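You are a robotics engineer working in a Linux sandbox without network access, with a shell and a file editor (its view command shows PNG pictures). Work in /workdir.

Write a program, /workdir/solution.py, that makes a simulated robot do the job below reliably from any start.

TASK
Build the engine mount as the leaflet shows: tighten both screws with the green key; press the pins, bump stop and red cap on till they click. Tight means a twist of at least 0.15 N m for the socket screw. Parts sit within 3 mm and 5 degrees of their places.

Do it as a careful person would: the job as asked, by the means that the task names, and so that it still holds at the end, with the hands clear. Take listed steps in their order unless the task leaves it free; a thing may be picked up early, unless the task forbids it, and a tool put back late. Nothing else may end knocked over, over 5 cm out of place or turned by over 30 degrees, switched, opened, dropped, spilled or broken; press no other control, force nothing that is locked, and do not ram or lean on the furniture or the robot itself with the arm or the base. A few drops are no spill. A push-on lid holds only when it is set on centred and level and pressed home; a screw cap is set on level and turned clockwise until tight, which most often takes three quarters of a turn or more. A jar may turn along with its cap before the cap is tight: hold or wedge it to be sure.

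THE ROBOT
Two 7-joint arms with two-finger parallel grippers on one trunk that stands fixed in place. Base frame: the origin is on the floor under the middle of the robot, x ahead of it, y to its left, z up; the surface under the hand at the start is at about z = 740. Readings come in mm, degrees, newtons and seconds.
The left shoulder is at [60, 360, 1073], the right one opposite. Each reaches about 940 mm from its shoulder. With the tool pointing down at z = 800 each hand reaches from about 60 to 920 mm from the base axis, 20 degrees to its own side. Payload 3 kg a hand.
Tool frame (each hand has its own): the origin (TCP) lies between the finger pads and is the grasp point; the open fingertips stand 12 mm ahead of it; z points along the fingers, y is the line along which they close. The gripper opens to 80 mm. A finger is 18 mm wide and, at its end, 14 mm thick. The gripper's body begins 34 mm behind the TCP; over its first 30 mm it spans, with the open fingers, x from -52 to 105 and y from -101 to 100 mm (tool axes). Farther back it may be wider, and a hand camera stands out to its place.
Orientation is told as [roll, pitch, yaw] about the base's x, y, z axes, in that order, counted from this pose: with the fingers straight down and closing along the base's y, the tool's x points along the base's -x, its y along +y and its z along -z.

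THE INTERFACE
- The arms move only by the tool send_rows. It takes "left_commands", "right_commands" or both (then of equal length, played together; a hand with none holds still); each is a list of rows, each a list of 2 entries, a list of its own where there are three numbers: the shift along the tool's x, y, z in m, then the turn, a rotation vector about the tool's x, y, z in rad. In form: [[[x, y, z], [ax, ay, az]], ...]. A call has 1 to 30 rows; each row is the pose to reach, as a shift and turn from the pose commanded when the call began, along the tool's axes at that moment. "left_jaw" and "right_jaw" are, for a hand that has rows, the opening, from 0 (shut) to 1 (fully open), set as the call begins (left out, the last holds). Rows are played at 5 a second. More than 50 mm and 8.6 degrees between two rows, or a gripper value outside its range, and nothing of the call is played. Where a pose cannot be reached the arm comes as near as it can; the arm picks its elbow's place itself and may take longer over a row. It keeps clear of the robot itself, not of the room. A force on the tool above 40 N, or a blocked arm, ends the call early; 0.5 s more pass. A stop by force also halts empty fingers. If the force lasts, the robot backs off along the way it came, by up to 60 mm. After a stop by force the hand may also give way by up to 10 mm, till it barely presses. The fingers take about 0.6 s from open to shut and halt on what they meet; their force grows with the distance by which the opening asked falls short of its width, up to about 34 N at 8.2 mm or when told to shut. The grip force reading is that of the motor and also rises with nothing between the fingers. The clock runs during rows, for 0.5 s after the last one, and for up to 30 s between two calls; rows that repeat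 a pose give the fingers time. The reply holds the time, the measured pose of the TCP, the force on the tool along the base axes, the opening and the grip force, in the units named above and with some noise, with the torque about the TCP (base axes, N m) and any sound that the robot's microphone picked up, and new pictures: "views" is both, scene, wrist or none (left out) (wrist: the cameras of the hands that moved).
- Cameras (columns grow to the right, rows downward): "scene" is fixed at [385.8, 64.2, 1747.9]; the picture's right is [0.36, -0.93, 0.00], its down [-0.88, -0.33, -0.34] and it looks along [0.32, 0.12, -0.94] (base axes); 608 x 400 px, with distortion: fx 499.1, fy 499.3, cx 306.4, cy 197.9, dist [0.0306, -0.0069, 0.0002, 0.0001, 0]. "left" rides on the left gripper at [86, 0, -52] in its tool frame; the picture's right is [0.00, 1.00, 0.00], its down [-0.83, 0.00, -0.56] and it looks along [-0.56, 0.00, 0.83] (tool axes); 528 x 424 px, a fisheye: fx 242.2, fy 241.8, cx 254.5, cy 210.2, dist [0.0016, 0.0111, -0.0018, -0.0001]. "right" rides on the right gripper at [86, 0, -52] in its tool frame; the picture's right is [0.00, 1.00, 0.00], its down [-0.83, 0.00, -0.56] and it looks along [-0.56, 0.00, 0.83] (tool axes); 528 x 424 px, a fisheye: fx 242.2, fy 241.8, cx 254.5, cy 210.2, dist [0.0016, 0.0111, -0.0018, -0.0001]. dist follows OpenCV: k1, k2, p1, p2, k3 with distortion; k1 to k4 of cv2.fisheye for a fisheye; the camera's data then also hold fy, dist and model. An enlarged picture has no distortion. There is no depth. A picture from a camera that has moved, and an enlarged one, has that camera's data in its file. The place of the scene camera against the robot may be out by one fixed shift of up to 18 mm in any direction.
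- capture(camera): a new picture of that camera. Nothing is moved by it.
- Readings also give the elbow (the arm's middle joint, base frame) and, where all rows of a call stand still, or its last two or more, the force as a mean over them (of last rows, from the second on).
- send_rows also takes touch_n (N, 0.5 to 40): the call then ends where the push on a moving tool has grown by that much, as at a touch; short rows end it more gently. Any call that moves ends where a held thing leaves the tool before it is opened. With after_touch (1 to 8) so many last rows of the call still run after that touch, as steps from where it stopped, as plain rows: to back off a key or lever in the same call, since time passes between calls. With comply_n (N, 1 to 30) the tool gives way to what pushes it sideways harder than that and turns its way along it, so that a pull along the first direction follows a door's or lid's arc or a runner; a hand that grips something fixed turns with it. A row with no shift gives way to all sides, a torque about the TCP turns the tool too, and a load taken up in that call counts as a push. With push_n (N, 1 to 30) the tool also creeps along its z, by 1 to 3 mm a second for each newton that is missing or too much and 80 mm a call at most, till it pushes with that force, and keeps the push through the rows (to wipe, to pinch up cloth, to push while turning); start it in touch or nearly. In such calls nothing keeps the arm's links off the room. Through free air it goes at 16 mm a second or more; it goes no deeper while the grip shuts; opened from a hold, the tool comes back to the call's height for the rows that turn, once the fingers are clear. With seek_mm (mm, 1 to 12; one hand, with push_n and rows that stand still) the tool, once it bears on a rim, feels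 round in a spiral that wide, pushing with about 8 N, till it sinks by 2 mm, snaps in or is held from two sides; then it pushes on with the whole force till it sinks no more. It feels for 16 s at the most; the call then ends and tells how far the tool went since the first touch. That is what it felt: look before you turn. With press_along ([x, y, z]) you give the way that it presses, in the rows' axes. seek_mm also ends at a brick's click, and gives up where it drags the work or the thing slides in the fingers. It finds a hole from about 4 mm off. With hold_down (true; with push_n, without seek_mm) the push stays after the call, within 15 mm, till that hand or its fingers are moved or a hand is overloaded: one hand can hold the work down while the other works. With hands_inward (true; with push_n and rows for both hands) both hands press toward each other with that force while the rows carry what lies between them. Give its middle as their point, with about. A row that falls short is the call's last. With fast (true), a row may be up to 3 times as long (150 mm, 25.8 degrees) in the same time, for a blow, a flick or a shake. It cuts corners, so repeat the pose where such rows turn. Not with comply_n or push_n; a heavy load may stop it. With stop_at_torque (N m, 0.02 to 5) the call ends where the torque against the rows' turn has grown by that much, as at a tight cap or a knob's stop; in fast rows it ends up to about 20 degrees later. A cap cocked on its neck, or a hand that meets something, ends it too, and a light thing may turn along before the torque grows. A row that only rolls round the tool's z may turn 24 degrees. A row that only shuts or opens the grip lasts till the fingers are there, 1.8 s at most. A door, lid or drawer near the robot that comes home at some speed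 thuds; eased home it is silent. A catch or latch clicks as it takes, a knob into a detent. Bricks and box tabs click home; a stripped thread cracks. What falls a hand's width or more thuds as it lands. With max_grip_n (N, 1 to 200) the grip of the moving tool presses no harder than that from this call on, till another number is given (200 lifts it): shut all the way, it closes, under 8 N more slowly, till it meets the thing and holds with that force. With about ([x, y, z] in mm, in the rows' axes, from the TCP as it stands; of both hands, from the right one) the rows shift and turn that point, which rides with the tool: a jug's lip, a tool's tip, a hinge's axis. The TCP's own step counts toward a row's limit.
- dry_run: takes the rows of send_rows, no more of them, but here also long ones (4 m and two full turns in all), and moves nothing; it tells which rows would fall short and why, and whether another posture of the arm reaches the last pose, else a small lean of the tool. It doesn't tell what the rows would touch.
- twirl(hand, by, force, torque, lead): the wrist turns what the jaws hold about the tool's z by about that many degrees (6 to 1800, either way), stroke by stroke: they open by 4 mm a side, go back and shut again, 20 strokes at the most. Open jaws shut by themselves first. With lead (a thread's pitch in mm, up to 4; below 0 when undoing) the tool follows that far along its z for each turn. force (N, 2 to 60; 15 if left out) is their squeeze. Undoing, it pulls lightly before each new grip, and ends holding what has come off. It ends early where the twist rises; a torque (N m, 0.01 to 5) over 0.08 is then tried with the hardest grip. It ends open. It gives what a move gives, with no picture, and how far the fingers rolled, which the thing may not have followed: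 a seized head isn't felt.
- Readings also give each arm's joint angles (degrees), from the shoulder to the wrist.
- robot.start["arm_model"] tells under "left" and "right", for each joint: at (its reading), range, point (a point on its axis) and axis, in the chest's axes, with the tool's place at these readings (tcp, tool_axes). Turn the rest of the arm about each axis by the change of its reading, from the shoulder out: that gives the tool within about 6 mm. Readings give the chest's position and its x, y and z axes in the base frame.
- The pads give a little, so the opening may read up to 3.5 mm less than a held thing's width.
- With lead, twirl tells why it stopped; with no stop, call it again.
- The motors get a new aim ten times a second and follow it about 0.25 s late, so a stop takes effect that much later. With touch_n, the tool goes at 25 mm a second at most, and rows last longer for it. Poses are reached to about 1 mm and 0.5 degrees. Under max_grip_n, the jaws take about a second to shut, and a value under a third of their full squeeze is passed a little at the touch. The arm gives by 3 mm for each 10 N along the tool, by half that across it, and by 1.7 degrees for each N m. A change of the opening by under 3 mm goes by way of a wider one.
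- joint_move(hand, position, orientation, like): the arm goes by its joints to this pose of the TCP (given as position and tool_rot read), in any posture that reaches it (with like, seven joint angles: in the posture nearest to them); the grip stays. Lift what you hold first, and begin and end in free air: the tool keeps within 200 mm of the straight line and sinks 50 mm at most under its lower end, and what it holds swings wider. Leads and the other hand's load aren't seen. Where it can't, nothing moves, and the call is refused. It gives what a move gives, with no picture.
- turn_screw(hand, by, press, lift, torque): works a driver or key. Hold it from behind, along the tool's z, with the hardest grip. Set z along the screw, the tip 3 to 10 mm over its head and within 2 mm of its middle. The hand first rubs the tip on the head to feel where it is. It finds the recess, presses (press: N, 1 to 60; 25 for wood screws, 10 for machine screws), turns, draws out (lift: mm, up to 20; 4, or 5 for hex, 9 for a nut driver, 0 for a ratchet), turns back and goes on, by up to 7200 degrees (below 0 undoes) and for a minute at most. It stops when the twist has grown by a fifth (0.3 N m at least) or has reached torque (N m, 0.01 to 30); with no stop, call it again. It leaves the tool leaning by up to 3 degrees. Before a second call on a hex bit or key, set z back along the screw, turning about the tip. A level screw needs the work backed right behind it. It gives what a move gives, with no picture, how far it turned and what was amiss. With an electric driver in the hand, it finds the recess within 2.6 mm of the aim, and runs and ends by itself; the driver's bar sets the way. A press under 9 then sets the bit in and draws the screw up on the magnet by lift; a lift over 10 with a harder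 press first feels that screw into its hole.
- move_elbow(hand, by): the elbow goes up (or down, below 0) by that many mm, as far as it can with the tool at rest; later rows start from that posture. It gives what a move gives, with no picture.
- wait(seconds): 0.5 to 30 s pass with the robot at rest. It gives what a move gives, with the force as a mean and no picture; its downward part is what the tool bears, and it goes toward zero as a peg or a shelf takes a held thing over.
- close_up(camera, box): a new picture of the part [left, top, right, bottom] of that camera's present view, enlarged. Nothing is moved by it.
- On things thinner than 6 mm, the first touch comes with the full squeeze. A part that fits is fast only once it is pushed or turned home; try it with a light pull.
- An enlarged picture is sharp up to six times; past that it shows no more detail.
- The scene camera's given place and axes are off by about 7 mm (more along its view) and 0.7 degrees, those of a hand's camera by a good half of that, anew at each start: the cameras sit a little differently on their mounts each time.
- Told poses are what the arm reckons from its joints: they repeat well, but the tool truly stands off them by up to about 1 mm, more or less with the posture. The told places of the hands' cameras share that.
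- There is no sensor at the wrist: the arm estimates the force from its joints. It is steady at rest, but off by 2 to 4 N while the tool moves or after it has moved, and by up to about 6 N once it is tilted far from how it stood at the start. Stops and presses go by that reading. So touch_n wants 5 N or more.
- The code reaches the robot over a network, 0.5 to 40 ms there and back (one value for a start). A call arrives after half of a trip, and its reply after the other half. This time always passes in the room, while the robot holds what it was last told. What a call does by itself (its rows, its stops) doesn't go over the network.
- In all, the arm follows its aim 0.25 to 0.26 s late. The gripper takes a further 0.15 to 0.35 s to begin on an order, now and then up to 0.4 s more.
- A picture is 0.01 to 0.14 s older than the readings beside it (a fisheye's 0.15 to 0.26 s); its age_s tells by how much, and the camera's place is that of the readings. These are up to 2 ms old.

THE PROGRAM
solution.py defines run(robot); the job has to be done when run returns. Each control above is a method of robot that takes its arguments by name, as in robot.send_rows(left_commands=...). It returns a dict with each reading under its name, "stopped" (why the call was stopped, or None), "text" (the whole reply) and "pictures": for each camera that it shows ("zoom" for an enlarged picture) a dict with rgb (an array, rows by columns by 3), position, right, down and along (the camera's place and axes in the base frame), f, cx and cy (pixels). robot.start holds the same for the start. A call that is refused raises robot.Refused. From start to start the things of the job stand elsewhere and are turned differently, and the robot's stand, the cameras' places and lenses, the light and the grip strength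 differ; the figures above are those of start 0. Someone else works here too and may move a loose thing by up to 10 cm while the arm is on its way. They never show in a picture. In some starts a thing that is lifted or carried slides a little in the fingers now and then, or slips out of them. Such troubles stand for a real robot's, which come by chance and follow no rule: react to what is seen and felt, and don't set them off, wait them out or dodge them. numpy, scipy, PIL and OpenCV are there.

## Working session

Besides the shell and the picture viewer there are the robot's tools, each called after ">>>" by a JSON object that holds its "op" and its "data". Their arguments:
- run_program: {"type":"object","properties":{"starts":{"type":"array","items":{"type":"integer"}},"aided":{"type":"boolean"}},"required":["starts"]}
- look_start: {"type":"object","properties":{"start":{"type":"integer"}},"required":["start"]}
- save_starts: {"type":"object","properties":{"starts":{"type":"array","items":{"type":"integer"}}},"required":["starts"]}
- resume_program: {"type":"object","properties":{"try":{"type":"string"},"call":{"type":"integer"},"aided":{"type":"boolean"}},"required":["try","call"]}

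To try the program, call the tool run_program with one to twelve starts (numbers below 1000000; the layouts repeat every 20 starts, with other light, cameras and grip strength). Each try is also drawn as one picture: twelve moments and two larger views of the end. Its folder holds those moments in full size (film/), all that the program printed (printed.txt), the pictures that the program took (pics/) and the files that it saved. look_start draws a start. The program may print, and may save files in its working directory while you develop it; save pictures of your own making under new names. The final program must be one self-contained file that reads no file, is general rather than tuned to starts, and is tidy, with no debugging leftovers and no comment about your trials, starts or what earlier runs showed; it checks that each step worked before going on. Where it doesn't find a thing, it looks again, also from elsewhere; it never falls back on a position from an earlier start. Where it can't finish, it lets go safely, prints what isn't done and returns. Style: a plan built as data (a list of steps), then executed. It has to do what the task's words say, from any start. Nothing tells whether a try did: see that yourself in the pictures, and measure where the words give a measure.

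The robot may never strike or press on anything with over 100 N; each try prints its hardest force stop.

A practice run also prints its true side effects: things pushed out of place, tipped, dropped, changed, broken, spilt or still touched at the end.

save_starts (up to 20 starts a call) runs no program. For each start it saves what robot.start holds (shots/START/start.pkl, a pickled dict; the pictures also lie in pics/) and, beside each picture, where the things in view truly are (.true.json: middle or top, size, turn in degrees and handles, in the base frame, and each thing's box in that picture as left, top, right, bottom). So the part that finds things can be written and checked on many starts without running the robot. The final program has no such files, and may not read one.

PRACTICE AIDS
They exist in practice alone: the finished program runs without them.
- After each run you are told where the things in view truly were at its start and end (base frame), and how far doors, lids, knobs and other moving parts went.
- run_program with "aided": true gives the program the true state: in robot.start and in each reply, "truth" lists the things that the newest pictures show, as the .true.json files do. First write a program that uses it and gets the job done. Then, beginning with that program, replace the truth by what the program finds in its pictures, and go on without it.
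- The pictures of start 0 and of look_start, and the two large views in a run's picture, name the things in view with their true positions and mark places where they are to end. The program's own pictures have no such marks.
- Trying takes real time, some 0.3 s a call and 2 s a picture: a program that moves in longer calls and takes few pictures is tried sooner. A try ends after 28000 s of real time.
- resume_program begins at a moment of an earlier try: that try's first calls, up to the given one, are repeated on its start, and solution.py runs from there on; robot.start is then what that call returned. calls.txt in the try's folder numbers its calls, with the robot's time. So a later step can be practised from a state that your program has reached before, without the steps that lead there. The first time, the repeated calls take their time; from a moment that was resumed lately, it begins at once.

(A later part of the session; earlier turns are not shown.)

```bash
cd /workdir; cat src/30_shapes.py src/40_hand.py
```

```text
# ---------------------------------------------------------------- the things
# Each thing has its origin in the middle of the face that it rests on; x runs across a long thing, y along it.

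POSTS = np.array([[0, 45, 0], [0, -45, 0]], float)
POST_TOP = 72.0
BOLTS = np.array([[x, y, 13.3] for x in (-43, 43) for y in (-106, 106)], float)
TRAY_HOLES = np.array([[x, y, 16] for x in (-24, 24) for y in (-44, 0, 44)], float)
PIN_HOLES = np.array([[-53, 48, 13], [-53, -48, 13]], float)
STOP_HOLE = np.array([-53, 16, 13], float)
STUD = np.array([-53, -18, 13], float)
STAND_TOP = 28.0
HANDLE = 86.0
SOCKET_DEPTH = 5.5
THREAD_PITCH = 1.25


def round_shape(radius, sign=0):
    return lambda eye: circle((0, 0, 0), radius, sign)


def fixture_shape(eye):
    return np.vstack([circle(bolt, 2.2, 1) for bolt in BOLTS])


def finger_shape(eye):
    """The faces of the shut fingers' pads that the hand's camera sees, in the tool's frame."""
    return np.vstack([line((8.8, -8.25, -4), (8.8, -8.25, 9), pitch=0.5), line((8.8, 8.25, -4), (8.8, 8.25, 9), pitch=0.5)])


def tray_shape(eye):
    return rectangle((-40, -60), (40, 60), 16)


def stand_shape(eye):
    return rectangle((-16, -16), (16, 16), STAND_TOP, pitch=1.0)


def post_shape(eye):
    return np.vstack([circle((0, 0, 0), 6.0), circle((0, 0, 0), 4.25)])


def stud_shape(eye):
    return circle((0, 0, 0), 3.5)


def ring_shape(eye):
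    return np.vstack([outline([(18.9, 0), (19.85, 1), (19.85, 9), (18.9, 10)], eye, 1), circle((0, 0, 10), 8.3)])


def bush_shape(eye):
    rim = outline([(13.1, 0), (14, 0.9), (14, 31.1), (13.1, 32)], eye, pitch=1.5)
    return np.vstack([circle((0, 0, 32), 12.7, 1), circle((0, 0, 32), 9.2, -1), rim[rim[:, 2] < 30]])


def arm_shape(eye):
    deck = [line((-71, -60, 13), (-22, -60, 13)), line((-22, 60, 13), (-71, 60, 13)), line((-71, 60, 13), (-71, -60, 13))]
    deck = np.vstack(deck + [circle(hole, 5.1) for hole in (*PIN_HOLES, STOP_HOLE)])
    for post in POSTS:
        deck = deck[~behind_cylinder(deck, eye, 22.5, 0, 32, post[:2])]
    return np.vstack([deck] + [circle(post + 32 * UP, radius) for post in POSTS for radius in (16, 21)])


def plate_shape(eye):
    corners = np.array(list(itertools.product((-19, 19), (-66, 66), (0, 5))), float)
    return np.vstack([silhouette(corners, eye, pitch=2.0)] + [circle(post + 5 * UP, 5.2) for post in POSTS])


def pegged(profile, length, eye, sign, pitch):
    """The silhouette of a turned body with a peg under it."""
    radius = profile[0][0]
    body, peg = outline(profile, eye, sign, pitch), outline([(3.3, -length), (4, 0.7 - length), (4, 0)], eye, sign, pitch)
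    return np.vstack([body[~behind_cylinder(body, 2 * body[:, :3] - eye, 4, -length, 0)],
                      peg[~behind_cylinder(peg, eye, radius + 0.2, -0.2, 8)]])


def hole_shape(eye):
    return np.vstack([circle((0, 0, 0), 5.2), circle((0, 0, -1), 4.2)])


def bore_shape(eye):
    """A post's bore, as it shows through the plate's hole."""
    return circle((0, 0, -5.7), 3.55)


def screw_shape(eye):
    return np.vstack([pegged([(6.4, 0), (6.4, 7.6), (6.0, 8)], 12, eye, 1, 0.5), circle((0, 0, 7.8), 6.2, 0, eye, 60),
                      circle((0, 0, 8), 3.7, 1, eye, 60)])


def head_shape(eye):
    edges = screw_shape(eye)
    return edges[edges[:, 2] >= 0]


def pin_shape(eye):
    return np.vstack([pegged([(6.5, 0), (6.5, 12.7), (3, 19)], 10, eye, 0, 0.7), circle((0, 0, 19), 3.0)])


def stop_shape(eye):
    return pegged([(13, 0), (13, 10.5), (9, 18.7), (5, 20.8)], 10, eye, 0, 1.0)


def cap_shape(eye):
    return outline([(7, 0), (7.5, 0.5), (7.5, 18.2), (5, 21)], eye, 0, 0.7)


def key_shape(eye):
    corners = np.array(list(itertools.product((-3.6, 3.6), (-29.25, 29.25), (HANDLE - 4.6, HANDLE + 4.6))))
    rounding = 5.4 * unit(np.array(list(itertools.product((-1, 0, 1), repeat=3))) + 1e-9)
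    hexagon = [(3.35 * np.sin(angle), 3.35 * np.cos(angle)) for angle in np.radians(range(0, 360, 60))]
    shaft = silhouette(np.array([(*corner, z) for corner in hexagon for z in (0, HANDLE)]), eye, 1, 0.7)
    shaft = shaft[~behind_cylinder(shaft, eye, 14, HANDLE - 10, HANDLE + 10) & (shaft[:, 2] < HANDLE - 12)]
    return np.vstack([silhouette((corners[:, None] + rounding).reshape(-1, 3), eye, 0, 1.5), shaft])


@dataclass
class Body:
    """An upright prism: a rectangle of these half sizes, grown by a radius. Its top's colour helps to find it."""
    top: float
    half: tuple = (0, 0)
    radius: float = 0
    centre: tuple = (0, 0)
    colour: str = None
    hole: float = 0
    low: float = 0

    def distance(self, points):
        beyond = np.abs(points[..., :2] - self.centre) - self.half
        return np.linalg.norm(np.maximum(beyond, 0), axis=-1) + np.minimum(beyond.max(-1), 0) - self.radius


@dataclass(frozen=True)
class Grip:
    """A way to hold a thing, in its frame.

    width is the gap between the fingers, tip the height of their ends, turn the hand's heading and place the TCP's.
    """
    width: float
    tip: float
    turn: float = 0
    drawback: float = 0
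    place: tuple = (0, 0)
    leans: range = range(-10, 50, 5)

    def point(self, lean):
        """Where the TCP is."""
        return at_height(self.place, self.tip + 12 * np.cos(np.radians(lean)) + 8.8 * abs(np.sin(np.radians(lean))))


@dataclass(eq=False)
class Kind:
    """period is the turn after which it looks the same (0 if it is round); peg is how far it reaches below its origin."""
    name: str
    shape: object
    bodies: list
    period: int = 0
    grips: tuple = ()
    peg: float = 0

    @property
    def height(self):
        return max(body.top for body in self.bodies)

    @property
    def radius(self):
        return max(np.linalg.norm(np.abs(body.centre) + body.half) + body.radius for body in self.bodies)


FIXTURE = Kind("fixture", fixture_shape, [
    Body(12, (52, 115)), Body(20, (42, 85)), Body(20, (22, 97)),
    *(Body(12, (4, 112), centre=(x, 0), colour="blue") for x in (-47, 47)),
    *(Body(12, (48, 7), centre=(0, y), colour="blue") for y in (-106, 106)),
    *(Body(POST_TOP, radius=7, centre=post[:2]) for post in POSTS)], 180)
TRAY = Kind("tray", tray_shape, [Body(16, (40, 60), colour="grey"), Body(6, (12, 82))], 180)
STAND = Kind("key stand", stand_shape, [Body(STAND_TOP, (16, 16)), Body(6, (12, 38))], 180)
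KEY = Kind("key", key_shape, [Body(96, (6, 32), 3, colour="green", low=76), Body(76, radius=3.5)], 180,
           tuple(Grip(70, 71.7, turn, leans=range(-40, -15, 5)) for turn in (0, 180)))
RING = Kind("ring", ring_shape, [Body(10, radius=20, colour="grey", hole=8)], 0, (Grip(40, 2), Grip(40, 4.5, 0, 0.3)))
BUSH = Kind("bush", bush_shape, [Body(32, radius=14, colour="grey", hole=7)], 0, (Grip(28, 14), Grip(28, 22, 0, 0.3)))
ARM = Kind("cast arm", arm_shape, [
    *(Body(32, radius=22, centre=post[:2], colour="grey", hole=15) for post in POSTS), Body(28, (10, 24)),
    Body(13, (24.5, 60), centre=(-46.5, 0), colour="grey"), Body(13, (12, 30), centre=(-20, 0)),
    Body(29, radius=4, centre=STUD[:2])], 360, (
    *(Grip(20, 15.5, turn, leans=range(-10, 40, 5)) for turn in (90, 270)),
    # Round an eye the hand reaches farther; one fingertip rests on the deck, so that the arm can't sag.
    *(Grip(44, 13.1, 45 * way, 0.35, (-4.6, -49.6 * way), range(20, 40, 5)) for way in (1, -1))))
PLATE = Kind("plate", plate_shape, [Body(5, (19, 66), colour="yellow"), Body(17, (7, 20))], 180,
             (Grip(40, 7), Grip(14, 7, 90), Grip(40, 7, 180), Grip(14, 7, 270)))
SCREW = Kind("screw", screw_shape, [Body(8, radius=6.5)], 0, (Grip(13, 1.8),), 12)
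PIN = Kind("pin", pin_shape, [Body(19, radius=6.5)], 0, (Grip(13, 3),), 10)
STOP = Kind("bump stop", stop_shape, [Body(15, radius=13, colour="orange"), Body(21, radius=9)], 0, (Grip(26, 2),), 10)
CAP = Kind("cap", cap_shape, [Body(15, radius=7.5, colour="red"), Body(21, radius=7.5)], 0,
           (Grip(15, 6), Grip(15, 11, 0, 0.3)))


@dataclass(eq=False)
class Thing:
    kind: Kind
    pose: Pose

    def clearance(self, points):
        """How far these points keep from it; a gap above it counts threefold."""
        local = self.pose.inward(points)
        return np.min([np.maximum(body.distance(local), 3 * (local[..., 2] - body.top))
                       for body in self.kind.bodies], axis=0)

    def blocks(self, margin=0.0):
        """Its bodies as boxes."""
        spans = [(body, np.add(body.half, body.radius + margin)) for body in self.kind.bodies]
        return [(self.pose, np.append(body.centre - span, body.low - margin), np.append(body.centre + span, body.top + margin))
                for body, span in spans]

    def rim(self):
        """Points round the tops of its bodies."""
        ways = np.array([spin(angle)[:2, 0] for angle in range(5, 360, 15)])
        return self.pose.outward([[*(body.centre + np.sign(way) * body.half + body.radius * way), body.top]
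                                  for body in self.kind.bodies for way in ways])

    def frame(self, margin):
        """The corners of the box round it."""
        return np.vstack([pose.outward(list(itertools.product(*zip(low, high)))) for pose, low, high in self.blocks(margin)])


# ---------------------------------------------------------------- the hands

class Hand:
    """One arm with its gripper and camera.

    aim is the commanded TCP; load is the thing in the fingers, hold the grip on it and held its pose in the tool's frame.
    """

    def __init__(self, robot, side):
        self.robot, self.side, self.reply = robot, side, robot.start
        self.aim, self.aim_axes = self.tcp, self.axes
        self.heading = 180 + wrap(bearing(self.axes[:, 0]) - 180)
        self.lean = np.degrees(np.arcsin(self.axes[2, 0]))
        self.mount, self.finger_offset, self.table_tint = np.zeros(6), np.zeros(3), None
        self.load = self.hold = self.held = None
        self.sounds = []
        first = Picture(robot.start["pictures"][side])
        self.lens = first.data
        self.camera_place = (first.position - self.tcp) @ self.axes
        self.camera_axes = self.axes.T @ first.axes

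    def reading(self, name):
        return np.array(self.reply[f"{self.side}_{name}"], float)

    @property
    def tcp(self):
        return self.reading("position")

    @property
    def axes(self):
        return Rotation.from_euler("xyz", self.reading("tool_rot"), degrees=True).as_matrix() @ np.diag([-1.0, 1, -1])

    @property
    def tool(self):
        return Pose(self.tcp, self.axes)

    @property
    def stance(self):
        return np.array([*self.aim, self.heading, self.lean])

    @property
    def width(self):
        return float(self.reading("width"))

    @property
    def force(self):
        return self.reading("contact_force")

    @property
    def load_pose(self):
        return self.tool.carrying(self.held)

    @property
    def upright_lean(self):
        """The lean at which the held thing is upright."""
        return np.degrees(np.arctan2(self.held.axes[0, 2], -self.held.axes[2, 2]))

    def holds(self):
        return self.load is not None and abs(self.width - self.hold.width + 1) < 4

    def tcp_for(self, position, heading=None, lean=None):
        """The TCP at which the held thing is at this place."""
        axes = self.axes if heading is None else tool_axes(heading, self.lean if lean is None else lean)
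        return position - axes @ self.held.position

    def play(self, poses, opening=None, **options):
        """Sends (tcp, axes) as rows; tells whether something stopped them."""
        for first in range(0, len(poses), 30):
            batch = poses[first:first + 30]
            rows = [[((tcp - self.aim) @ self.aim_axes / 1000).tolist(),
                     np.radians(rotation_vector(self.aim_axes.T @ axes)).tolist()] for tcp, axes in batch]
            call = {f"{self.side}_commands": rows, **options}
            if opening is not None:
                call[f"{self.side}_jaw"] = float(np.clip(opening / 80, 0, 1))
            self.reply = self.robot.send_rows(**call)
            self.sounds.append(self.reply.get("heard") or "")
            if self.reply["stopped"]:
                self.take_up(batch)
                return True
            self.aim, self.aim_axes = batch[-1]
        return False

    def take_up(self, poses):
        """Reckons the commanded pose after these rows were stopped."""
        if "on the row's line" in self.reply["stopped"]:
            poses = [(self.aim, self.aim_axes), *poses]
            shares = np.linspace(0, 1, 21)
            between = [(tcp + share * (next_tcp - tcp), axes @ turned(share * rotation_vector(axes.T @ next_axes)))
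                       for (tcp, axes), (next_tcp, next_axes) in zip(poses, poses[1:]) for share in shares]
            tcp, axes = self.tcp, self.axes
            self.aim, self.aim_axes = min(between, key=lambda pose: np.linalg.norm(pose[0] - tcp)
                                          + 2 * np.linalg.norm(rotation_vector(pose[1].T @ axes)))
        else:
            self.aim, self.aim_axes = self.tcp, self.axes

    def recentre(self):
        """In free air: draws the reckoned command toward the measured pose, so that errors don't add up."""
        share = np.clip(np.linalg.norm(self.tcp - self.aim) / 2, 0.4, 1)
        self.aim = self.aim + share * (self.tcp - self.aim)
        self.aim_axes = self.aim_axes @ turned(share * rotation_vector(self.aim_axes.T @ self.axes))

    def follow(self, path, step=40.0, turn=7.0, rest=1, **options):
        """Goes along a path of (x, y, z, heading, lean) at so many mm and degrees a row."""
        path = np.vstack([self.stance, path])
        gaps = np.diff(path, axis=0)
        rows = np.maximum(np.linalg.norm(gaps[:, :3], axis=1) / step, np.linalg.norm(gaps[:, 3:], axis=1) / turn)
        clock = np.concatenate([[0], np.cumsum(rows + 1e-6)])
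        ticks = np.linspace(0, clock[-1], int(np.ceil(clock[-1])) + 1)[1:]
        points = np.column_stack([np.interp(ticks, clock, column) for column in path.T])
        poses = [(point[:3], tool_axes(*point[3:])) for point in points]
        stopped = self.play(poses + poses[-1:] * rest, **options)
        self.heading, self.lean = path[-1, 3:]
        if stopped:
            self.heading += wrap(bearing(self.aim_axes[:, 0]) - self.heading)
            self.lean = np.degrees(np.arcsin(self.aim_axes[2, 0]))
        return stopped

    def move(self, tcp, heading=None, lean=None, **options):
        heading = self.heading if heading is None else heading
        lean = self.lean if lean is None else lean
        return self.follow([[*tcp, heading, lean]], **options)

    def grip(self, opening, rows=4, **options):
        self.play([(self.aim, self.aim_axes)] * rows, opening=opening, **options)

    def turn_load(self, places, headings, **options):
        """Turns the held thing about the vertical through a place, or through one for each heading."""
        places = np.broadcast_to(places, (len(headings), 3))
        return self.follow([[*self.tcp_for(place, heading), heading, self.lean] for place, heading in zip(places, headings)],
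                           **options)

    def lower(self, position, force, straight=False, step=2.5):
        """Lowers the held thing to a place, or straight down to its height, till it meets this force."""
        tcp = self.tcp_for(position)
        path = [at_height(self.tcp, tcp[2])] if straight else [at_height(tcp, self.aim[2]), tcp]
        touched = self.follow([[*point, self.heading, self.lean] for point in path], step, touch_n=force)
        note("lowered", touched, self.load_pose.position - position, hand=self)
        if not self.holds():
            raise Trouble(f"the {self.load.kind.name} slipped out of the fingers")
        return touched

    def feel_in(self, force, reach=3):
        """Presses down and feels round for the way in; if there is none, goes back to where it began."""
        start = self.tcp
        self.play([(self.aim, self.aim_axes)] * 3, push_n=force, seek_mm=reach, press_along=(-UP @ self.aim_axes).tolist())
        self.aim, self.aim_axes = self.tcp, self.axes
        note("felt", self.tcp - start, hand=self, text=True)
        if self.tcp[2] > start[2] - 0.8 and np.linalg.norm(self.tcp - start) > 2:
            self.follow([[*(place + UP), self.heading, self.lean] for place in (self.tcp, start)], step=3)

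    def look(self, points, blocks=()):
        """An enlarged picture of the hand's camera that holds these points, once the arm has settled."""
        self.reply = self.robot.wait(seconds=0.8)
        lens = dict(self.lens, position=self.tcp + self.axes @ self.camera_place)
        lens["right"], lens["down"], lens["along"] = (self.axes @ self.camera_axes).T
        pixels = Picture(lens, self.mount).project(points).reshape(-1, 2)
        size = np.array(self.lens["rgb"].shape[1::-1])
        middle = (pixels.min(0) + pixels.max(0)) / 2
        half = np.maximum(np.ptp(pixels, axis=0) / 2, 30)
        low, high = np.clip(middle - half, 0, size - 30), np.clip(middle + half, 30, size)
        reply = self.robot.close_up(camera=self.side, box=[int(v) for v in (*low, *high)])
        data = dict(reply["pictures"]["zoom"], position=lens["position"])
        return Picture(data, self.mount, [*self.blocks(), *blocks], self.table_tint)

    def blocks(self):
        """The fingers and the palm as boxes, a little enlarged."""
        tool, half = self.tool.at(self.finger_offset), self.width / 2
        boxes = [((-10, half - 1.2, -7), (10, half + 15, 12.5)), ((-11.5, half + 7, -34), (11.5, half + 26, -5)),
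                 ((-20, 0, -100), (20, 103, -32))]
        return [(tool, *np.sort(np.array(box) * [1, way, 1], axis=0)) for box in boxes for way in (1, -1)]
```

```bash
cd /workdir; cat src/45_plan.py src/50_survey.py
```

```text
# ---------------------------------------------------------------- choosing how to hold things

HEADINGS = np.arange(-90.0, 480.0, 10.0)


def hand_points(opening):
    """Points on the hand's underside, in the tool's frame."""
    half = opening / 2
    finger = [(x, half + y, z) for x in (-8.8, -4.4, 0, 4.4, 8.8) for z, back in ((12, 14), (3, 14.5), (-6, 15))
              for y in np.linspace(0, back, 4)]
    finger += [(x, half + y, z) for x in (-10, -5, 0, 5, 10) for y, z in ((18, -11), (22, -17), (26, -22))]
    palm = [(x, y, z) for x, z in ((0, -34), (9, -34), (19, -34), (25, -42), (31, -50), (32, -65), (32, -85))
            for y in np.arange(2, 104, 5)]
    box = [(x, y, z) for x, z in ((-28, -41), (-36, -41), (-44, -41), (-53, -41), (-53, -55), (-53, -70), (-53, -85))
           for y in (2, 8, 14, 21)]
    camera = [(x, y, z) for x, z in ((42, -62), (54, -60), (66, -57), (76, -52), (87, -46), (97, -56), (106, -68))
              for y in (3, 9, 16)]
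    wrist = [(55 * np.cos(angle), 55 * np.sin(angle), z) for angle in np.linspace(0.1, 3.0, 12) for z in (-100, -130)]
    one_side = np.array(finger + palm + [(-x, y, z) for x, y, z in palm if x] + box + camera + wrist)
    return np.vstack([one_side, one_side * [1, -1, 1]])


def travel_height(kind, grip, lean):
    """The TCP's height at which a held thing passes over all others."""
    return TABLE + 110 + max(grip.point(lean)[2] + kind.peg, 30)


@dataclass
class Bench:
    """What stands on the table: known things, the heights of anything else, and where the bare table shows."""
    things: list
    clutter: np.ndarray = None
    bare: np.ndarray = None

    def clearance(self, points, without=()):
        """How far these points keep from everything; a gap above something counts threefold."""
        room = 3 * (points[..., 2] - TABLE - self.clutter[cell_of(points)])
        for thing in self.things:
            if thing not in without:
                near = ((np.linalg.norm(points[..., :2] - thing.pose.position[:2], axis=-1) < thing.kind.radius + 15)
                        & (points[..., 2] < thing.pose.position[2] + thing.kind.height + 5))
                room[near] = np.minimum(room[near], thing.clearance(points[near]))
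        return room

    def hiding(self, point, without=()):
        """The boxes of the things near a point, which may hide it."""
        return [block for thing in self.things for block in thing.blocks(-0.5)
                if thing not in without and np.linalg.norm((thing.pose.position - point)[:2]) < thing.kind.radius + 110]

    def free_spots(self, thing, near):
        """Places on the bare table with room for a thing, well apart; those nearest to a point come first."""
        room = CELL * ndimage.distance_transform_edt(self.bare)[::8, ::8]
        cells = CELLS[::8, ::8]
        for other in self.things:
            if other is not thing:
                room = np.minimum(room, other.clearance(cells) - 12)
        cells = cells[(room > thing.kind.radius + 15) & (cells[..., 0] > 590) & (cells[..., 0] < 860)]
        while len(cells):
            spot = cells[np.linalg.norm((cells - near)[:, :2], axis=1).argmin()]
            cells = cells[np.linalg.norm(cells - spot, axis=1) > 45]
            for turn in range(0, max(thing.kind.period, 1), 60):
                yield Pose(spot, spin(thing.pose.yaw + turn))


@dataclass
class Stance:
    """A way to hold a thing at a place, and its worth: from 0 (barely possible) to 1 (with room to spare)."""
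    side: str
    lean: float
    grip: Grip
    heading: float
    worth: float


def rate(bench, side, thing, tcps, headings, lean, opening, without=(), sweep=0):
    """The worth of each heading for a hand that holds a thing from these TCPs and then turns clockwise by sweep."""
    tcps = np.broadcast_to(tcps, (len(headings), 3))
    rise = np.linspace(0, TABLE + 110 + thing.kind.peg - thing.pose.position[2], 3).clip(0)[:, None, None] * UP
    turns = np.linspace(0, sweep, 1 + sweep // 20)
    comfort = np.min([ease(side, tcps + rise, headings - turn, lean) for turn in turns], axis=(0, 1))
    within = (comfort > 0.2) & (tcps[:, 1] * np.sign(SHOULDER[side][1]) > -260)
    room = np.zeros(len(headings))
    if within.any():
        points = np.concatenate([hand_points(opening) @ tool_axes(headings[within] - turn, lean).transpose(0, 2, 1)
                                 for turn in turns], axis=1) + tcps[within, None]
        room[within] = bench.clearance(points, without).min(1)
    merits = np.minimum([(comfort - 0.2) / 1.6, (room - 1.5) / 4.5], 1)
    worth = 0.65 * merits.min(0) + 0.26 * merits.mean(0) + 0.02 * comfort + 0.002 * np.minimum(room, 15)
    return np.where(merits.min(0) > 0, worth, 0)


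def stances(bench, thing, play, without=(), period=360, sweep=0):
    """For each hand, lean and grip, the best heading to hold a thing where it is, with so much play a finger."""
    best = {}
    for side, grip, lean in ((side, grip, lean) for side in SHOULDER for grip in thing.kind.grips for lean in grip.leans):
        headings = thing.pose.yaw + grip.turn + period * np.arange(-4, 5) if thing.kind.period else HEADINGS
        worths = rate(bench, side, thing, thing.pose.outward(grip.point(lean)), headings, lean, grip.width + 2 * play,
                      without, sweep)
        if worths.max() > 0:
            best[side, lean, grip] = Stance(side, lean, grip, headings[worths.argmax()], worths.max())
    return best


def ways_to_take(bench, thing, without=()):
    return stances(bench, thing, 4, [thing, *without])


@dataclass
class Transfer:
    """A thing's way to a goal, with one hand, lean and grip."""
    worth: float = -1
    thing: Thing = None
    goal: Pose = None
    pick: Stance = None
    place: Stance = None


def best_transfer(thing, goal, picks, places):
    pairs = [(picks[key], places[key]) for key in picks if key in places]
    transfers = [Transfer(min(pick.worth, place.worth) + 0.2 * (pick.worth + place.worth) - 0.006 * abs(pick.lean - 20)
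                          - pick.grip.drawback, thing, goal, pick, place) for pick, place in pairs]
    return max(transfers, key=lambda transfer: transfer.worth, default=Transfer())


def best_stopover(bench, thing, picks, spots, onward=None):
    """The best transfer of a thing to one of these spots; onward are the stances to which it has to go from there."""
    best = Transfer()
    for spot in itertools.islice(spots, 30 if picks else 0):
        there = ways_to_take(bench, Thing(thing.kind, spot), [thing])
        transfer = best_transfer(thing, spot, picks, there)
        enough = min(0.8, max(pick.worth for pick in picks.values()) - 0.1)
        if onward is not None:
            transfer.worth = min(transfer.worth, best_transfer(thing, spot, there, onward).worth)
            enough = min(enough, max(place.worth for place in onward.values()) - 0.1)
        best = max(best, transfer, key=lambda transfer: transfer.worth)
        if best.worth > enough:
            break
    return best


def stroke_range(side, tcp, lean):
    """The headings between which a hand turns freely at this place, at most 135 degrees apart."""
    headings = np.arange(-90.0, 480.0, 3.0)
    comfort = np.minimum(ease(side, tcp, headings, lean), ease(side, tcp + 18 * UP, headings, lean))
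    for count in range(46, 23, -1):
        least = np.lib.stride_tricks.sliding_window_view(comfort, count).min(1)
        if least.max() > 0.8:
            break
    return headings[least.argmax()], headings[least.argmax() + count - 1], least.max()


# ---------------------------------------------------------------- finding things on the table

CELL = 1.5
CELLS = np.stack(np.meshgrid(np.arange(530, 1010, CELL), np.arange(-690, 690, CELL), [TABLE], indexing="ij"), -1)[:, :, 0]


def cell_of(points):
    """Row and column of the table's cell under each point."""
    index = np.round((points[..., :2] - CELLS[0, 0, :2]) / CELL).astype(int)
    return tuple(np.moveaxis(np.clip(index, 0, np.array(CELLS.shape[:2]) - 1), -1, 0))


def colour_map(pictures, colour, height):
    """For each cell, the share of the pictures that show this colour at this height above it."""
    points = CELLS + height * UP
    seen = [picture.sees(points) for picture in pictures]
    shown = sum(picture.shows(colour, points) * mask for picture, mask in zip(pictures, seen))
    return np.float32(shown / np.maximum(sum(seen), 1))


def candidates(kind, pictures, least, base=0.0):
    """Poses at which the pictures have the colours of this kind, with other colours round it; the best first."""
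    reach = int((kind.radius + 10) / CELL)
    offsets = CELL * np.stack(np.mgrid[-reach:reach + 1, -reach:reach + 1], -1)
    layers = {}
    for body in kind.bodies:
        if body.colour:
            layers.setdefault((body.colour, base + body.top), []).append(body)
    maps = {layer: colour_map(pictures, *layer) for layer in layers}
    best, best_yaw = np.zeros(CELLS.shape[:2]), np.zeros(CELLS.shape[:2])
    for yaw in range(0, max(kind.period, 1), 5):
        local = offsets @ spin(yaw)[:2, :2]
        gap = np.min([body.distance(local) for body in kind.bodies], axis=0)
        score = 0
        for layer, bodies in layers.items():
            inside = np.any([(body.distance(local) < -0.5) & (np.linalg.norm(local - body.centre, axis=-1) >= body.hole)
                             for body in bodies], axis=0)
            around = (gap > 2) & (np.min([body.distance(local) for body in bodies], axis=0) < 8)
            score += cv2.filter2D(maps[layer], -1, inside / inside.sum() - around / around.sum()) / len(layers)
        best_yaw[score > best] = yaw
        best = np.maximum(best, score)
    while best.max() > least:
        cell = np.unravel_index(best.argmax(), best.shape)
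        yield Pose(CELLS[cell] + base * UP, spin(wrap(best_yaw[cell], kind.period or 360))), best[cell]
        best[np.linalg.norm(CELLS - CELLS[cell], axis=-1) < max(kind.radius, 15)] = 0


def fit_standing(kind, pictures, pose, reach=3.0):
    """The pose of an upright thing near this one, at the same height, and the share of its edges that show."""
    pictures = sorted(pictures, key=lambda picture: (not picture.sees(pose.position[None])[0],
                                                     np.linalg.norm(picture.position - pose.position)))
    turns = np.arange(-7.5, 7.6, 1.5) if kind.period else (0,)
    step = max(0.6, pixel_size(pictures[0], pose.position))
    pose = search(kind.shape, pictures[0], [pose.spun(turn) for turn in turns], grid([reach, reach, 0], step), 1.3 * step)
    return refine(kind.shape, pictures[:None if kind.period else 2], pose, [3, 3, 0, 0, 0, 3 if kind.period else 0], 2 * step)


def fit_leaning(kind, picture, pose):
    """The pose of a thing that stands in a hole here and may lean in it, and the share of its edges that show."""
    leans = [pose.changed(np.array([0, 0, 0, *lean])) for lean in grid([18, 18, 0], 2) if np.linalg.norm(lean) < 19]
    pose = search(kind.shape, picture, leans, grid([2, 2, 0], 1, pose.axes), 1.5)
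    pose = search(kind.shape, picture, [pose.spun(turn) for turn in range(-12, 13, 2)], grid([2, 2, 1], 0.5, pose.axes), 0.8)
    return refine(kind.shape, [picture], pose, [2, 2, 0.5, 2, 2, 3], 1.5)


def socket_turn(picture, top):
    """The bearing of a corner of the hexagon socket at this place, from the directions of the edges in it."""
    offsets = grid([3.6, 3.6, 0], 0.08).reshape(91, 91, 3)
    by_y, by_x = np.gradient(cv2.GaussianBlur(picture.sample(picture.project(top + offsets)).mean(-1), (0, 0), 1.3))
    slopes = (by_x + 1j * by_y)[np.linalg.norm(offsets, axis=-1) < 3.3]
    return np.angle(-(np.abs(slopes) ** 2 * np.exp(6j * np.angle(slopes))).sum(), deg=True) / 6


def clutter_map(pictures, things):
    """Heights of what stands on the table besides these things, and where the bare table shows.

    Its height is not known: it counts as 50 mm high, or as a board that leans back if it runs out of view.
    """
    blocks = [block for thing in things for block in thing.blocks(4)]
    seen = [picture.sees(CELLS, blocks) for picture in pictures]
    bare = np.any([mask & (picture.shows("table", CELLS) > 0.5) for picture, mask in zip(pictures, seen)], axis=0)
    taken = ndimage.binary_opening(np.any(seen, axis=0) & ~bare, iterations=2)
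    taken &= np.logical_or.accumulate(ndimage.binary_opening(bare, iterations=5), axis=0)
    board = np.logical_and.accumulate(~ndimage.binary_opening(bare, iterations=3)[::-1], axis=0)[::-1]
    board &= np.logical_or.accumulate(board & taken, axis=0)
    heights = np.where(board, 1.7 * CELL * np.cumsum(board, axis=0), 50 * taken)
    return ndimage.maximum_filter(heights, 5), bare


def fit_camera(pictures, fixture):
    """The correction of a camera's mount with which the fixture's bolts agree in all its pictures."""
    marks = []
    for picture in pictures:
        if picture.sees(fixture.outward(BOLTS)).all():
            poses = [fixture.spun(turn) for turn in np.arange(-9, 9.1, 1.5)]
            pose = search(fixture_shape, picture, poses, grid([21, 21, 4.5], 1.5) * [1, 1, 2], 1.5)
            for bolt in BOLTS:
                head = search(round_shape(2.2, 1), picture, [pose.at(bolt)], grid([4, 4, 0], 0.5), 0.7)
                head, share = refine(round_shape(2.2, 1), [picture], head, [2, 2, 0, 0, 0, 0], 0.8)
                if share > 0.7:
                    marks.append((dict(picture.data, rgb=[]), bolt, picture.project(head.position)))
    if len(marks) < 14:
        raise Trouble("the fixture's bolts don't show")

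    def misses(guess):
        pose = fixture.changed(np.array([*guess[6:8], 0, 0, 0, guess[8]]))
        gaps = [Picture(data, guess[:6]).project(pose.outward(bolt)) - pixel for data, bolt, pixel in marks]
        return np.concatenate([*gaps, 0.5 * guess[3:6]])

    best = least_squares(misses, np.zeros(9), loss="cauchy", f_scale=0.7)
    note("camera", len(marks), best.x, np.median(np.abs(best.fun)))
    return best.x[:6]
```

```bash
cd /workdir; sed -n 1,330p src/60_job.py
```

```text
# ---------------------------------------------------------------- the job

@dataclass(eq=False)
class Seat:
    """Where a part goes, in the fixture's frame.

    marks show the way, as (shape, place from the seat). The part goes in by depth, finish brings it home, and the
    fingers let it go so far short of its seat. inner shows the seat itself where the mark is only its mouth.
    """
    name: str
    kind: Kind
    place: np.ndarray
    marks: list
    depth: float
    finish: object
    short: float = 0
    inner: object = None


class Job:
    def __init__(self, robot):
        self.robot, self.hands = robot, {side: Hand(robot, side) for side in SHOULDER}
        self.bench, self.fitted, self.empty_holes = Bench([]), {}, []
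        self.fixture = self.tray = self.stand = self.key = self.key_home = None

    def loose(self, *kinds):
        return [thing for thing in self.bench.things if thing.kind in kinds and thing not in self.fitted.values()]

    def holder(self, thing):
        return next((hand for hand in self.hands.values() if hand.load is thing), None)

    # ------------------------------------------------------------ moving about

    def park(self, hand):
        home = np.array([430, np.sign(SHOULDER[hand.side][1]) * 460, 1040, 180, 0])
        if np.linalg.norm(hand.aim - home[:3]) > 3:
            self.sweep(hand, home, TABLE + 160)

    def sweep(self, hand, goal, height, **options):
        """Goes up to a height if the hand is lower, and over to (x, y, z, heading, lean)."""
        if hand.aim[2] < height - 1 and hand.move(at_height(hand.aim, height), step=25):
            raise Trouble("the hand was stopped on its way up")
        if hand.follow(route(hand.side, hand.stance, goal, hand.load is not None), **options):
            raise Trouble("the hand was stopped on its way")
        if np.linalg.norm(hand.tcp - hand.aim) > 2.5:
            note("OFF AIM", goal, hand.tcp - hand.aim, rotation_vector(hand.axes @ hand.aim_axes.T), hand=hand, text=True)
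        if "out of reach" not in hand.reply["text"]:
            hand.recentre()
        elif np.linalg.norm(hand.tcp - hand.aim) > 4:
            raise Trouble("the arm doesn't reach that far")

    def travel(self, hand, tcp, heading, lean, height=TABLE + 140, **options):
        """Brings a hand over a place, with the other one out of its way, and down to it."""
        for other in self.hands.values():
            if other is not hand:
                self.park(other)
        self.sweep(hand, [*tcp[:2], max(tcp[2], height), heading, lean], height, **options)
        if tcp[2] < height and hand.move(tcp, step=20, touch_n=15):
            raise Trouble("the hand was stopped on its way down")

    def look_down_on(self, hand, point, heading, lean, reach=14):
        """A picture of a point from as nearly overhead as the empty hand gets, turned little from this heading."""
        share, turn, tilt = np.array(list(itertools.product((1, 0.8, 0.6, 0.3, 0), range(-90, 91, 15), (0, 10, 20, 30)))).T
        aside = (tool_axes(heading + turn, tilt) @ hand.camera_place) * [1, 1, 0]
        tcps = at_height(point, max(TABLE + 140, point[2] + 45)) - share[:, None] * aside
        cost = (np.abs(turn) + np.abs(tilt - lean)) / 100 - 1.5 * share - 3 * np.minimum(ease(hand.side, tcps, heading + turn, tilt), 0.8)
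        best = cost.argmin()
        self.travel(hand, tcps[best], heading + turn[best], tilt[best], opening=80)
        return hand.look(point + reach * CUBE)

    # ------------------------------------------------------------ looking round

    def overview(self):
        """Pictures of the whole table by each hand."""
        pictures = {}
        for side, hand in self.hands.items():
            pictures[side] = []
            for y in np.sign(SHOULDER[side][1]) * np.array([470, 280, 90]):
                self.travel(hand, np.array([700, y, 1010]), 180, 0, opening=80, rest=2)
                pictures[side].append(hand.look([[x, y + dy, TABLE] for x in (560, 950) for dy in (-190, 190)]))
            if hand.table_tint is None:
                hand.table_tint = np.median([tint(picture.rgb) for picture in pictures[side]], axis=(0, 1, 2))
        return pictures

    def corrected(self, pictures):
        return [Picture(picture.data, self.hands[side].mount, picture.blocks, self.hands[side].table_tint)
                for side in pictures for picture in pictures[side]]

    def calibrate(self, hand, fixture):
        """Finds how the camera sits on the hand, and where the fingers truly meet."""
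        offset = fixture.position - SHOULDER[hand.side]
        inward, way = bearing(offset) + 180, np.sign(SHOULDER[hand.side][1])
        pictures = []
        for turn, lean, back, aside in ((0, -15, 70, 0), (-70, 0, 90, 70), (0, 10, 150, 0), (0, 0, 70, -110),
                                        (80, 0, 70, -60), (150, 12, 70, 0)):
            reach = min(np.hypot(*offset[:2]) - back, 790 - back)
            tcp = at_height(SHOULDER[hand.side] + spin(inward + 180) @ [reach, way * aside, 0], 935)
            self.travel(hand, tcp, inward - way * turn, lean, rest=2)
            pictures.append(hand.look(Thing(FIXTURE, fixture).frame(6)))
        hand.mount = fit_camera(pictures, fixture)
        hand.grip(0)
        picture = hand.look(hand.tool.outward(14 * CUBE))
        picture.blocks = []
        pose = search(finger_shape, picture, [hand.tool], grid([0, 4, 0], 0.2, hand.axes), 0.3)
        pose, share = refine(finger_shape, [picture], pose, [0, 2, 0, 0, 0, 0], 0.5)
        hand.finger_offset = hand.tool.inward(pose.position) * (share > 0.35)
        note("fingers", hand.finger_offset, share)
        hand.grip(80)

    def find(self, kind, pictures, count, base=0.0, bearing_one_of=None):
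        """The likeliest things of a kind that stand free of the known ones, and under one of these points if any."""
        rated = []
        free = ((pose, likeness) for pose, likeness in candidates(kind, pictures, 0.35, base)
                if all(thing.clearance(pose.position[None])[0] > 0 for thing in self.bench.things)
                and (bearing_one_of is None or Thing(kind, pose).clearance(bearing_one_of).min() <= 0))
        for pose, likeness in itertools.islice(free, 60):
            pose, share = fit_standing(kind, pictures, pose)
            rated = sorted([*rated, (np.sqrt(likeness) * share, Thing(kind, pose))], key=lambda entry: -entry[0])
            if len(rated) >= count and rated[count - 1][0] > 0.8 * np.sqrt(likeness):
                break
        note("found", kind.name, len(rated), *(f"{rating:.2f}{thing.pose.position[:2]}" for rating, thing in rated[:count + 1]))
        things = [thing for rating, thing in rated[:count] if rating > 0.25]
        self.bench.things += things
        return things

    def set_out(self):
        """Calibrates both hands on the fixture, and finds the workplace and all parts."""
        overview = self.overview()
        rough, _ = next(candidates(FIXTURE, self.corrected(overview), 0.4), (None, 0))
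        if rough is None:
            raise Trouble("the fixture is not in sight")
        for hand in reversed(self.hands.values()):
            self.calibrate(hand, rough)
        pictures = self.corrected(overview)
        self.bench.things = []
        stops = np.reshape([pose.position - UP for pose, _ in candidates(STOP, pictures, 0.35, 16)], (-1, 3))
        found = [self.find(FIXTURE, pictures, 1), len(stops) and self.find(TRAY, pictures, 1, 0, stops),
                 self.find(KEY, pictures, 1, 4)]
        if not all(found):
            raise Trouble("the fixture, the tray or the key is not in sight")
        self.fixture, self.tray, self.key = (things[0] for things in found)
        label = [sum(picture.shows("yellow", self.fixture.pose.outward([[[x, 0, 20]]])).sum() for picture in pictures)
                 for x in (-22, 22)]
        self.fixture.pose = self.fixture.pose.spun(180 * (label[1] > label[0]))
        self.stand = Thing(STAND, fit_standing(STAND, pictures, self.key.pose.at(-4 * UP))[0])
        self.key_home = Pose(self.stand.pose.outward(4 * UP), self.key.pose.axes)
        self.survey(pictures)

    def wanted(self, kind):
        """How many parts of a kind are still to be fitted."""
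        return sum(seat.kind is kind and seat.name not in self.fitted for seat in SEATS)

    def survey(self, pictures=None):
        """Finds the parts that are not fitted yet, and what else is on the table."""
        pictures = pictures or self.corrected(self.overview())
        self.bench.things = [self.fixture, self.tray, self.stand, self.key, *self.fitted.values()]
        for kind in (ARM, PLATE, RING, BUSH, CAP):
            if self.wanted(kind):
                self.find(kind, pictures, self.wanted(kind))
        if self.wanted(STOP):
            self.survey_tray()
        self.bench.clutter, self.bench.bare = clutter_map(pictures, self.bench.things)
        note("clutter", bench=self.bench)

    def survey_tray(self):
        hand = self.hands["left" if self.tray.pose.position[1] > 0 else "right"]
        pictures = []
        for ahead in (75, 5):
            self.travel(hand, at_height(self.tray.pose.position + [ahead, 0, 0], 885), 180, 0, rest=2)
            pictures.append(hand.look(self.tray.frame(0)[:8], self.tray.blocks(-0.5)))
        holes = [self.tray.pose.at(hole) for hole in TRAY_HOLES]
        for kind in filter(self.wanted, (STOP, SCREW, PIN)):
            fits = sorted(((*fit_standing(kind, pictures, hole), hole) for hole in holes), key=lambda entry: -entry[1])
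            note("tray", kind.name, *(f"{share:.2f}{pose.position[:2]}" for pose, share, hole in fits[:3]))
            for pose, share, hole in fits[:self.wanted(kind)]:
                if share > 0.25:
                    self.bench.things.append(Thing(kind, pose))
                    holes = [other for other in holes if other is not hole]

    # ------------------------------------------------------------ taking things and setting them down

    def pick(self, thing, stance):
        """Looks at a thing from close by, grips it and draws it free."""
        hand, kind, grip = self.hands[stance.side], thing.kind, stance.grip

        def holding_point(pose, heading):
            return pose.outward(grip.point(stance.lean)) - tool_axes(heading, stance.lean) @ hand.finger_offset

        above = holding_point(thing.pose, stance.heading) + 40 * UP
        self.travel(hand, above, stance.heading, stance.lean, travel_height(kind, grip, stance.lean), opening=grip.width + 8)
        picture = hand.look(thing.frame(7), self.bench.hiding(thing.pose.position, [thing]))
        pose, share = fit_leaning(kind, picture, thing.pose) if kind is KEY else fit_standing(kind, [picture], thing.pose, 5)
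        note("pick", kind.name, stance, pose.position, pose.position - thing.pose.position, share, pose.tilt, show=(picture, kind.shape, pose))
        if share < 0.3:
            raise Trouble(f"the {kind.name} is no longer where it was")
        heading = stance.heading + wrap(pose.yaw - thing.pose.yaw)
        thing.pose = Pose(pose.position, spin(pose.yaw if kind.period else heading))
        tcp = holding_point(pose, heading)
        hand.move(at_height(tcp, above[2] - 10), heading)
        if hand.move(tcp, step=5, touch_n=10) and hand.tcp[2] > tcp[2] + 2.5:
            raise Trouble(f"the fingers met something beside the {kind.name}")
        hand.load, hand.hold, hand.held = thing, grip, hand.tool.relative(thing.pose)
        hand.grip(0, 5)
        note("gripped", hand=hand)
        if not hand.holds():
            hand.load = None
            hand.grip(grip.width + 8)
            raise Trouble(f"the fingers missed the {kind.name}")
        if pose.tilt > 2:
            hand.move(holding_point(thing.pose, heading), step=4)
            hand.held = hand.tool.relative(thing.pose)
        hand.held.position[1] += hand.finger_offset[1] - hand.held.outward(grip.point(stance.lean))[1]
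        note("reference", show=(hand.look(Thing(kind, hand.load_pose).frame(9)), kind.shape, hand.load_pose), state=hand)
        way_out = self.way_out(thing)
        if way_out.any() and hand.move(hand.aim + way_out, step=5):
            raise Trouble(f"the {kind.name} didn't come free")

    def way_out(self, thing):
        """The shift that draws a thing out of its hole, or from under what overhangs it."""
        if thing.pose.position[2] > TABLE + 1:
            return (STAND_TOP if thing.kind is KEY else thing.kind.peg) * UP
        roofs, shifts = [self.key, *self.fitted.values()], grid([32, 32, 0], 4)
        shifts = shifts[np.linalg.norm(shifts, axis=1).argsort()]
        room = np.min([other.clearance(thing.rim() + shifts[:, None]) for other in roofs], axis=(0, 2))
        shift = shifts[(room > 2).argmax()]
        return shift + UP * shift.any()

    def check_load(self, hand):
        """Measures how the held thing lies in the fingers; tells whether it has slid."""
        kind = hand.load.kind
        if not hand.holds():
            raise Trouble(f"the {kind.name} slipped out of the fingers")
        picture = hand.look(Thing(kind, hand.load_pose).frame(9))
        pivot = Pose(hand.load_pose.outward([*hand.hold.place, (hand.hold.tip + kind.height) / 2]), spin(hand.heading))
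        inner = pivot.relative(hand.load_pose)
        shape = placed(kind.shape, inner)
        turns = np.arange(-3, 3.1, 0.75) if kind is ARM else (0,)
        firm = search(shape, picture, [pivot.spun(turn) for turn in turns], grid([2, 1.2, 0], 0.4, pivot.axes), 0.6)
        loosely = np.array([0.5, 3, 1]) * (kind.period > 0)
        firm, firm_share = refine(shape, [picture], firm, [2, 1, 0, *loosely], 0.8, pivot)
        swings = [Pose(pivot.position, firm.axes).changed(np.array([0, 0, 0, 0, angle, 0])) for angle in range(-32, 33, 4)]
        pose = search(shape, picture, swings, grid([7, 0.8, 7], 0.8, pivot.axes), 1.0)
        pose, share = refine(shape, [picture], pose, [2, 1, 2, loosely[0], 4, loosely[2]], 1.2)
        change = pivot.relative(pose)
        slid = (np.linalg.norm(change.position) > 2.5 or change.tilt > 4) and share > firm_share + 0.25 * (kind is not KEY)
        note("in hand", "SLID" * int(slid), change.position, rotation_vector(change.axes), share, show=(picture, shape, pose), state=hand)
        note("   firm", pivot.relative(firm).position, rotation_vector(pivot.relative(firm).axes), firm_share)
        hand.held = hand.tool.relative((pose if slid or (kind is KEY and share > 0.5) else firm).carrying(inner))
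        return slid

    def stance_for_load(self, hand, goal, heading, sweep=0):
        """The heading and lean with which the held thing is set upright at its goal, near this heading if it may."""
        kind, thing = hand.load.kind, Thing(hand.load.kind, goal)
        lean, headings = hand.upright_lean, heading + np.arange(-360, 361, 10)
        if kind.period:
            turn = goal.yaw - bearing(tool_axes(heading, lean) @ hand.held.axes[:, 0])
            period = 360 if kind is KEY else kind.period
            headings = heading + wrap(turn, period) + period * np.arange(-2, 3)
        worths = rate(self.bench, hand.side, thing, hand.tcp_for(goal.position, headings, lean), headings, lean,
                      hand.hold.width + 5, [hand.load], sweep)
        if not worths.any():
            raise Trouble(f"the {kind.name} can't be set there as it lies in the fingers")
        return headings[np.where(worths > 0, worths - np.abs(headings - heading) / 60, -np.inf).argmax()], lean

    def bring(self, hand, goal, heading, above, sweep=0):
        """Carries the held thing to so far above its goal, upright and lined up."""
        height, lean = travel_height(hand.load.kind, hand.hold, hand.lean), hand.lean
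        for _ in range(4):
            self.travel(hand, hand.tcp_for(goal.position + (above + 15) * UP, heading, lean), heading, lean, height)
            slid = self.check_load(hand)
            before = heading
            heading, lean = self.stance_for_load(hand, goal, heading, sweep)
            if not slid and abs(heading - before) < 15:
                break
        if hand.move(hand.tcp_for(goal.position + above * UP, heading, lean), heading, lean, step=6, turn=3, touch_n=12):
            raise Trouble(f"the {hand.load.kind.name} was stopped on its way down")

    def let_go(self, hand):
        """Opens the fingers as far as there is room, and draws them up."""
        hand.load.pose = Pose(hand.load_pose.position, spin(hand.load_pose.yaw))
        roomy = [opening for opening in hand.hold.width + np.array([8, 11, 14])
                 if self.bench.clearance(hand.tool.outward(hand_points(opening)), [hand.load]).min() > 1.5]
        hand.grip(max(roomy, default=hand.hold.width + 5))
        note("let go", hand=hand)
        hand.load = None
        if hand.move(hand.aim + 45 * UP, step=6):
            raise Trouble("the fingers caught on their way up")

    def set_down(self, hand, goal, heading):
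        """Sets the held thing on the table, or into the hole that it stands in."""
        thing = hand.load
        self.bring(hand, goal, heading, (STAND_TOP - 4 if thing.kind is KEY else thing.kind.peg) + 3)
        self.slide_home(hand, goal, beyond=6)
        self.let_go(hand)
        if thing.kind is not KEY:
            thing.pose.position[2] = goal.position[2]

    def carry(self, transfer):
        note("carry", transfer.thing.kind.name, transfer.worth, transfer.goal.position, transfer.pick, transfer.place)
        self.pick(transfer.thing, transfer.pick)
        self.set_down(self.hands[transfer.pick.side], transfer.goal, transfer.place.heading)

    def move_aside(self, thing):
        """Moves a part to a free spot in front of the fixture, or the key to an empty hole; tells whether there was a way."""
        spots = self.bench.free_spots(thing, (thing.pose.position + self.fixture.pose.position) / 2 - [120, 0, 0])
        if thing is self.key:
            spots = [Pose(floor, thing.pose.axes) for floor in self.empty_holes]
        transfer = best_stopover(self.bench, thing, ways_to_take(self.bench, thing), spots)
        if transfer.thing:
            self.carry(transfer)
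        return transfer.thing is not None

    def make_room(self):
        """Moves aside the parts that the finished mount would hem in."""
        mount = [Thing(seat.kind, self.fixture.pose.at(seat.place)) for seat in SEATS if seat.kind in (ARM, PIN, STOP)]
        for thing in self.loose(RING, PLATE, CAP):
            if mount[0].clearance(thing.rim()).min() < 110:
                later = replace(self.bench, things=self.bench.things + mount[:None if thing.kind is CAP else 1])
                worth = max((pick.worth for pick in ways_to_take(later, thing, self.loose(ARM)).values()), default=0)
                note("room", thing.kind.name, thing.pose.position, worth, mount[0].clearance(thing.rim()).min())
                if worth < 0.5 or mount[0].clearance(thing.rim()).min() < 3:
                    self.move_aside(thing)

    # ------------------------------------------------------------ fitting parts

    def choose(self, kind, goal, places):
        """The transfer of a loose part to its seat, nearest part first; parts are moved first if there is no good one."""
        for _ in range(4):
```

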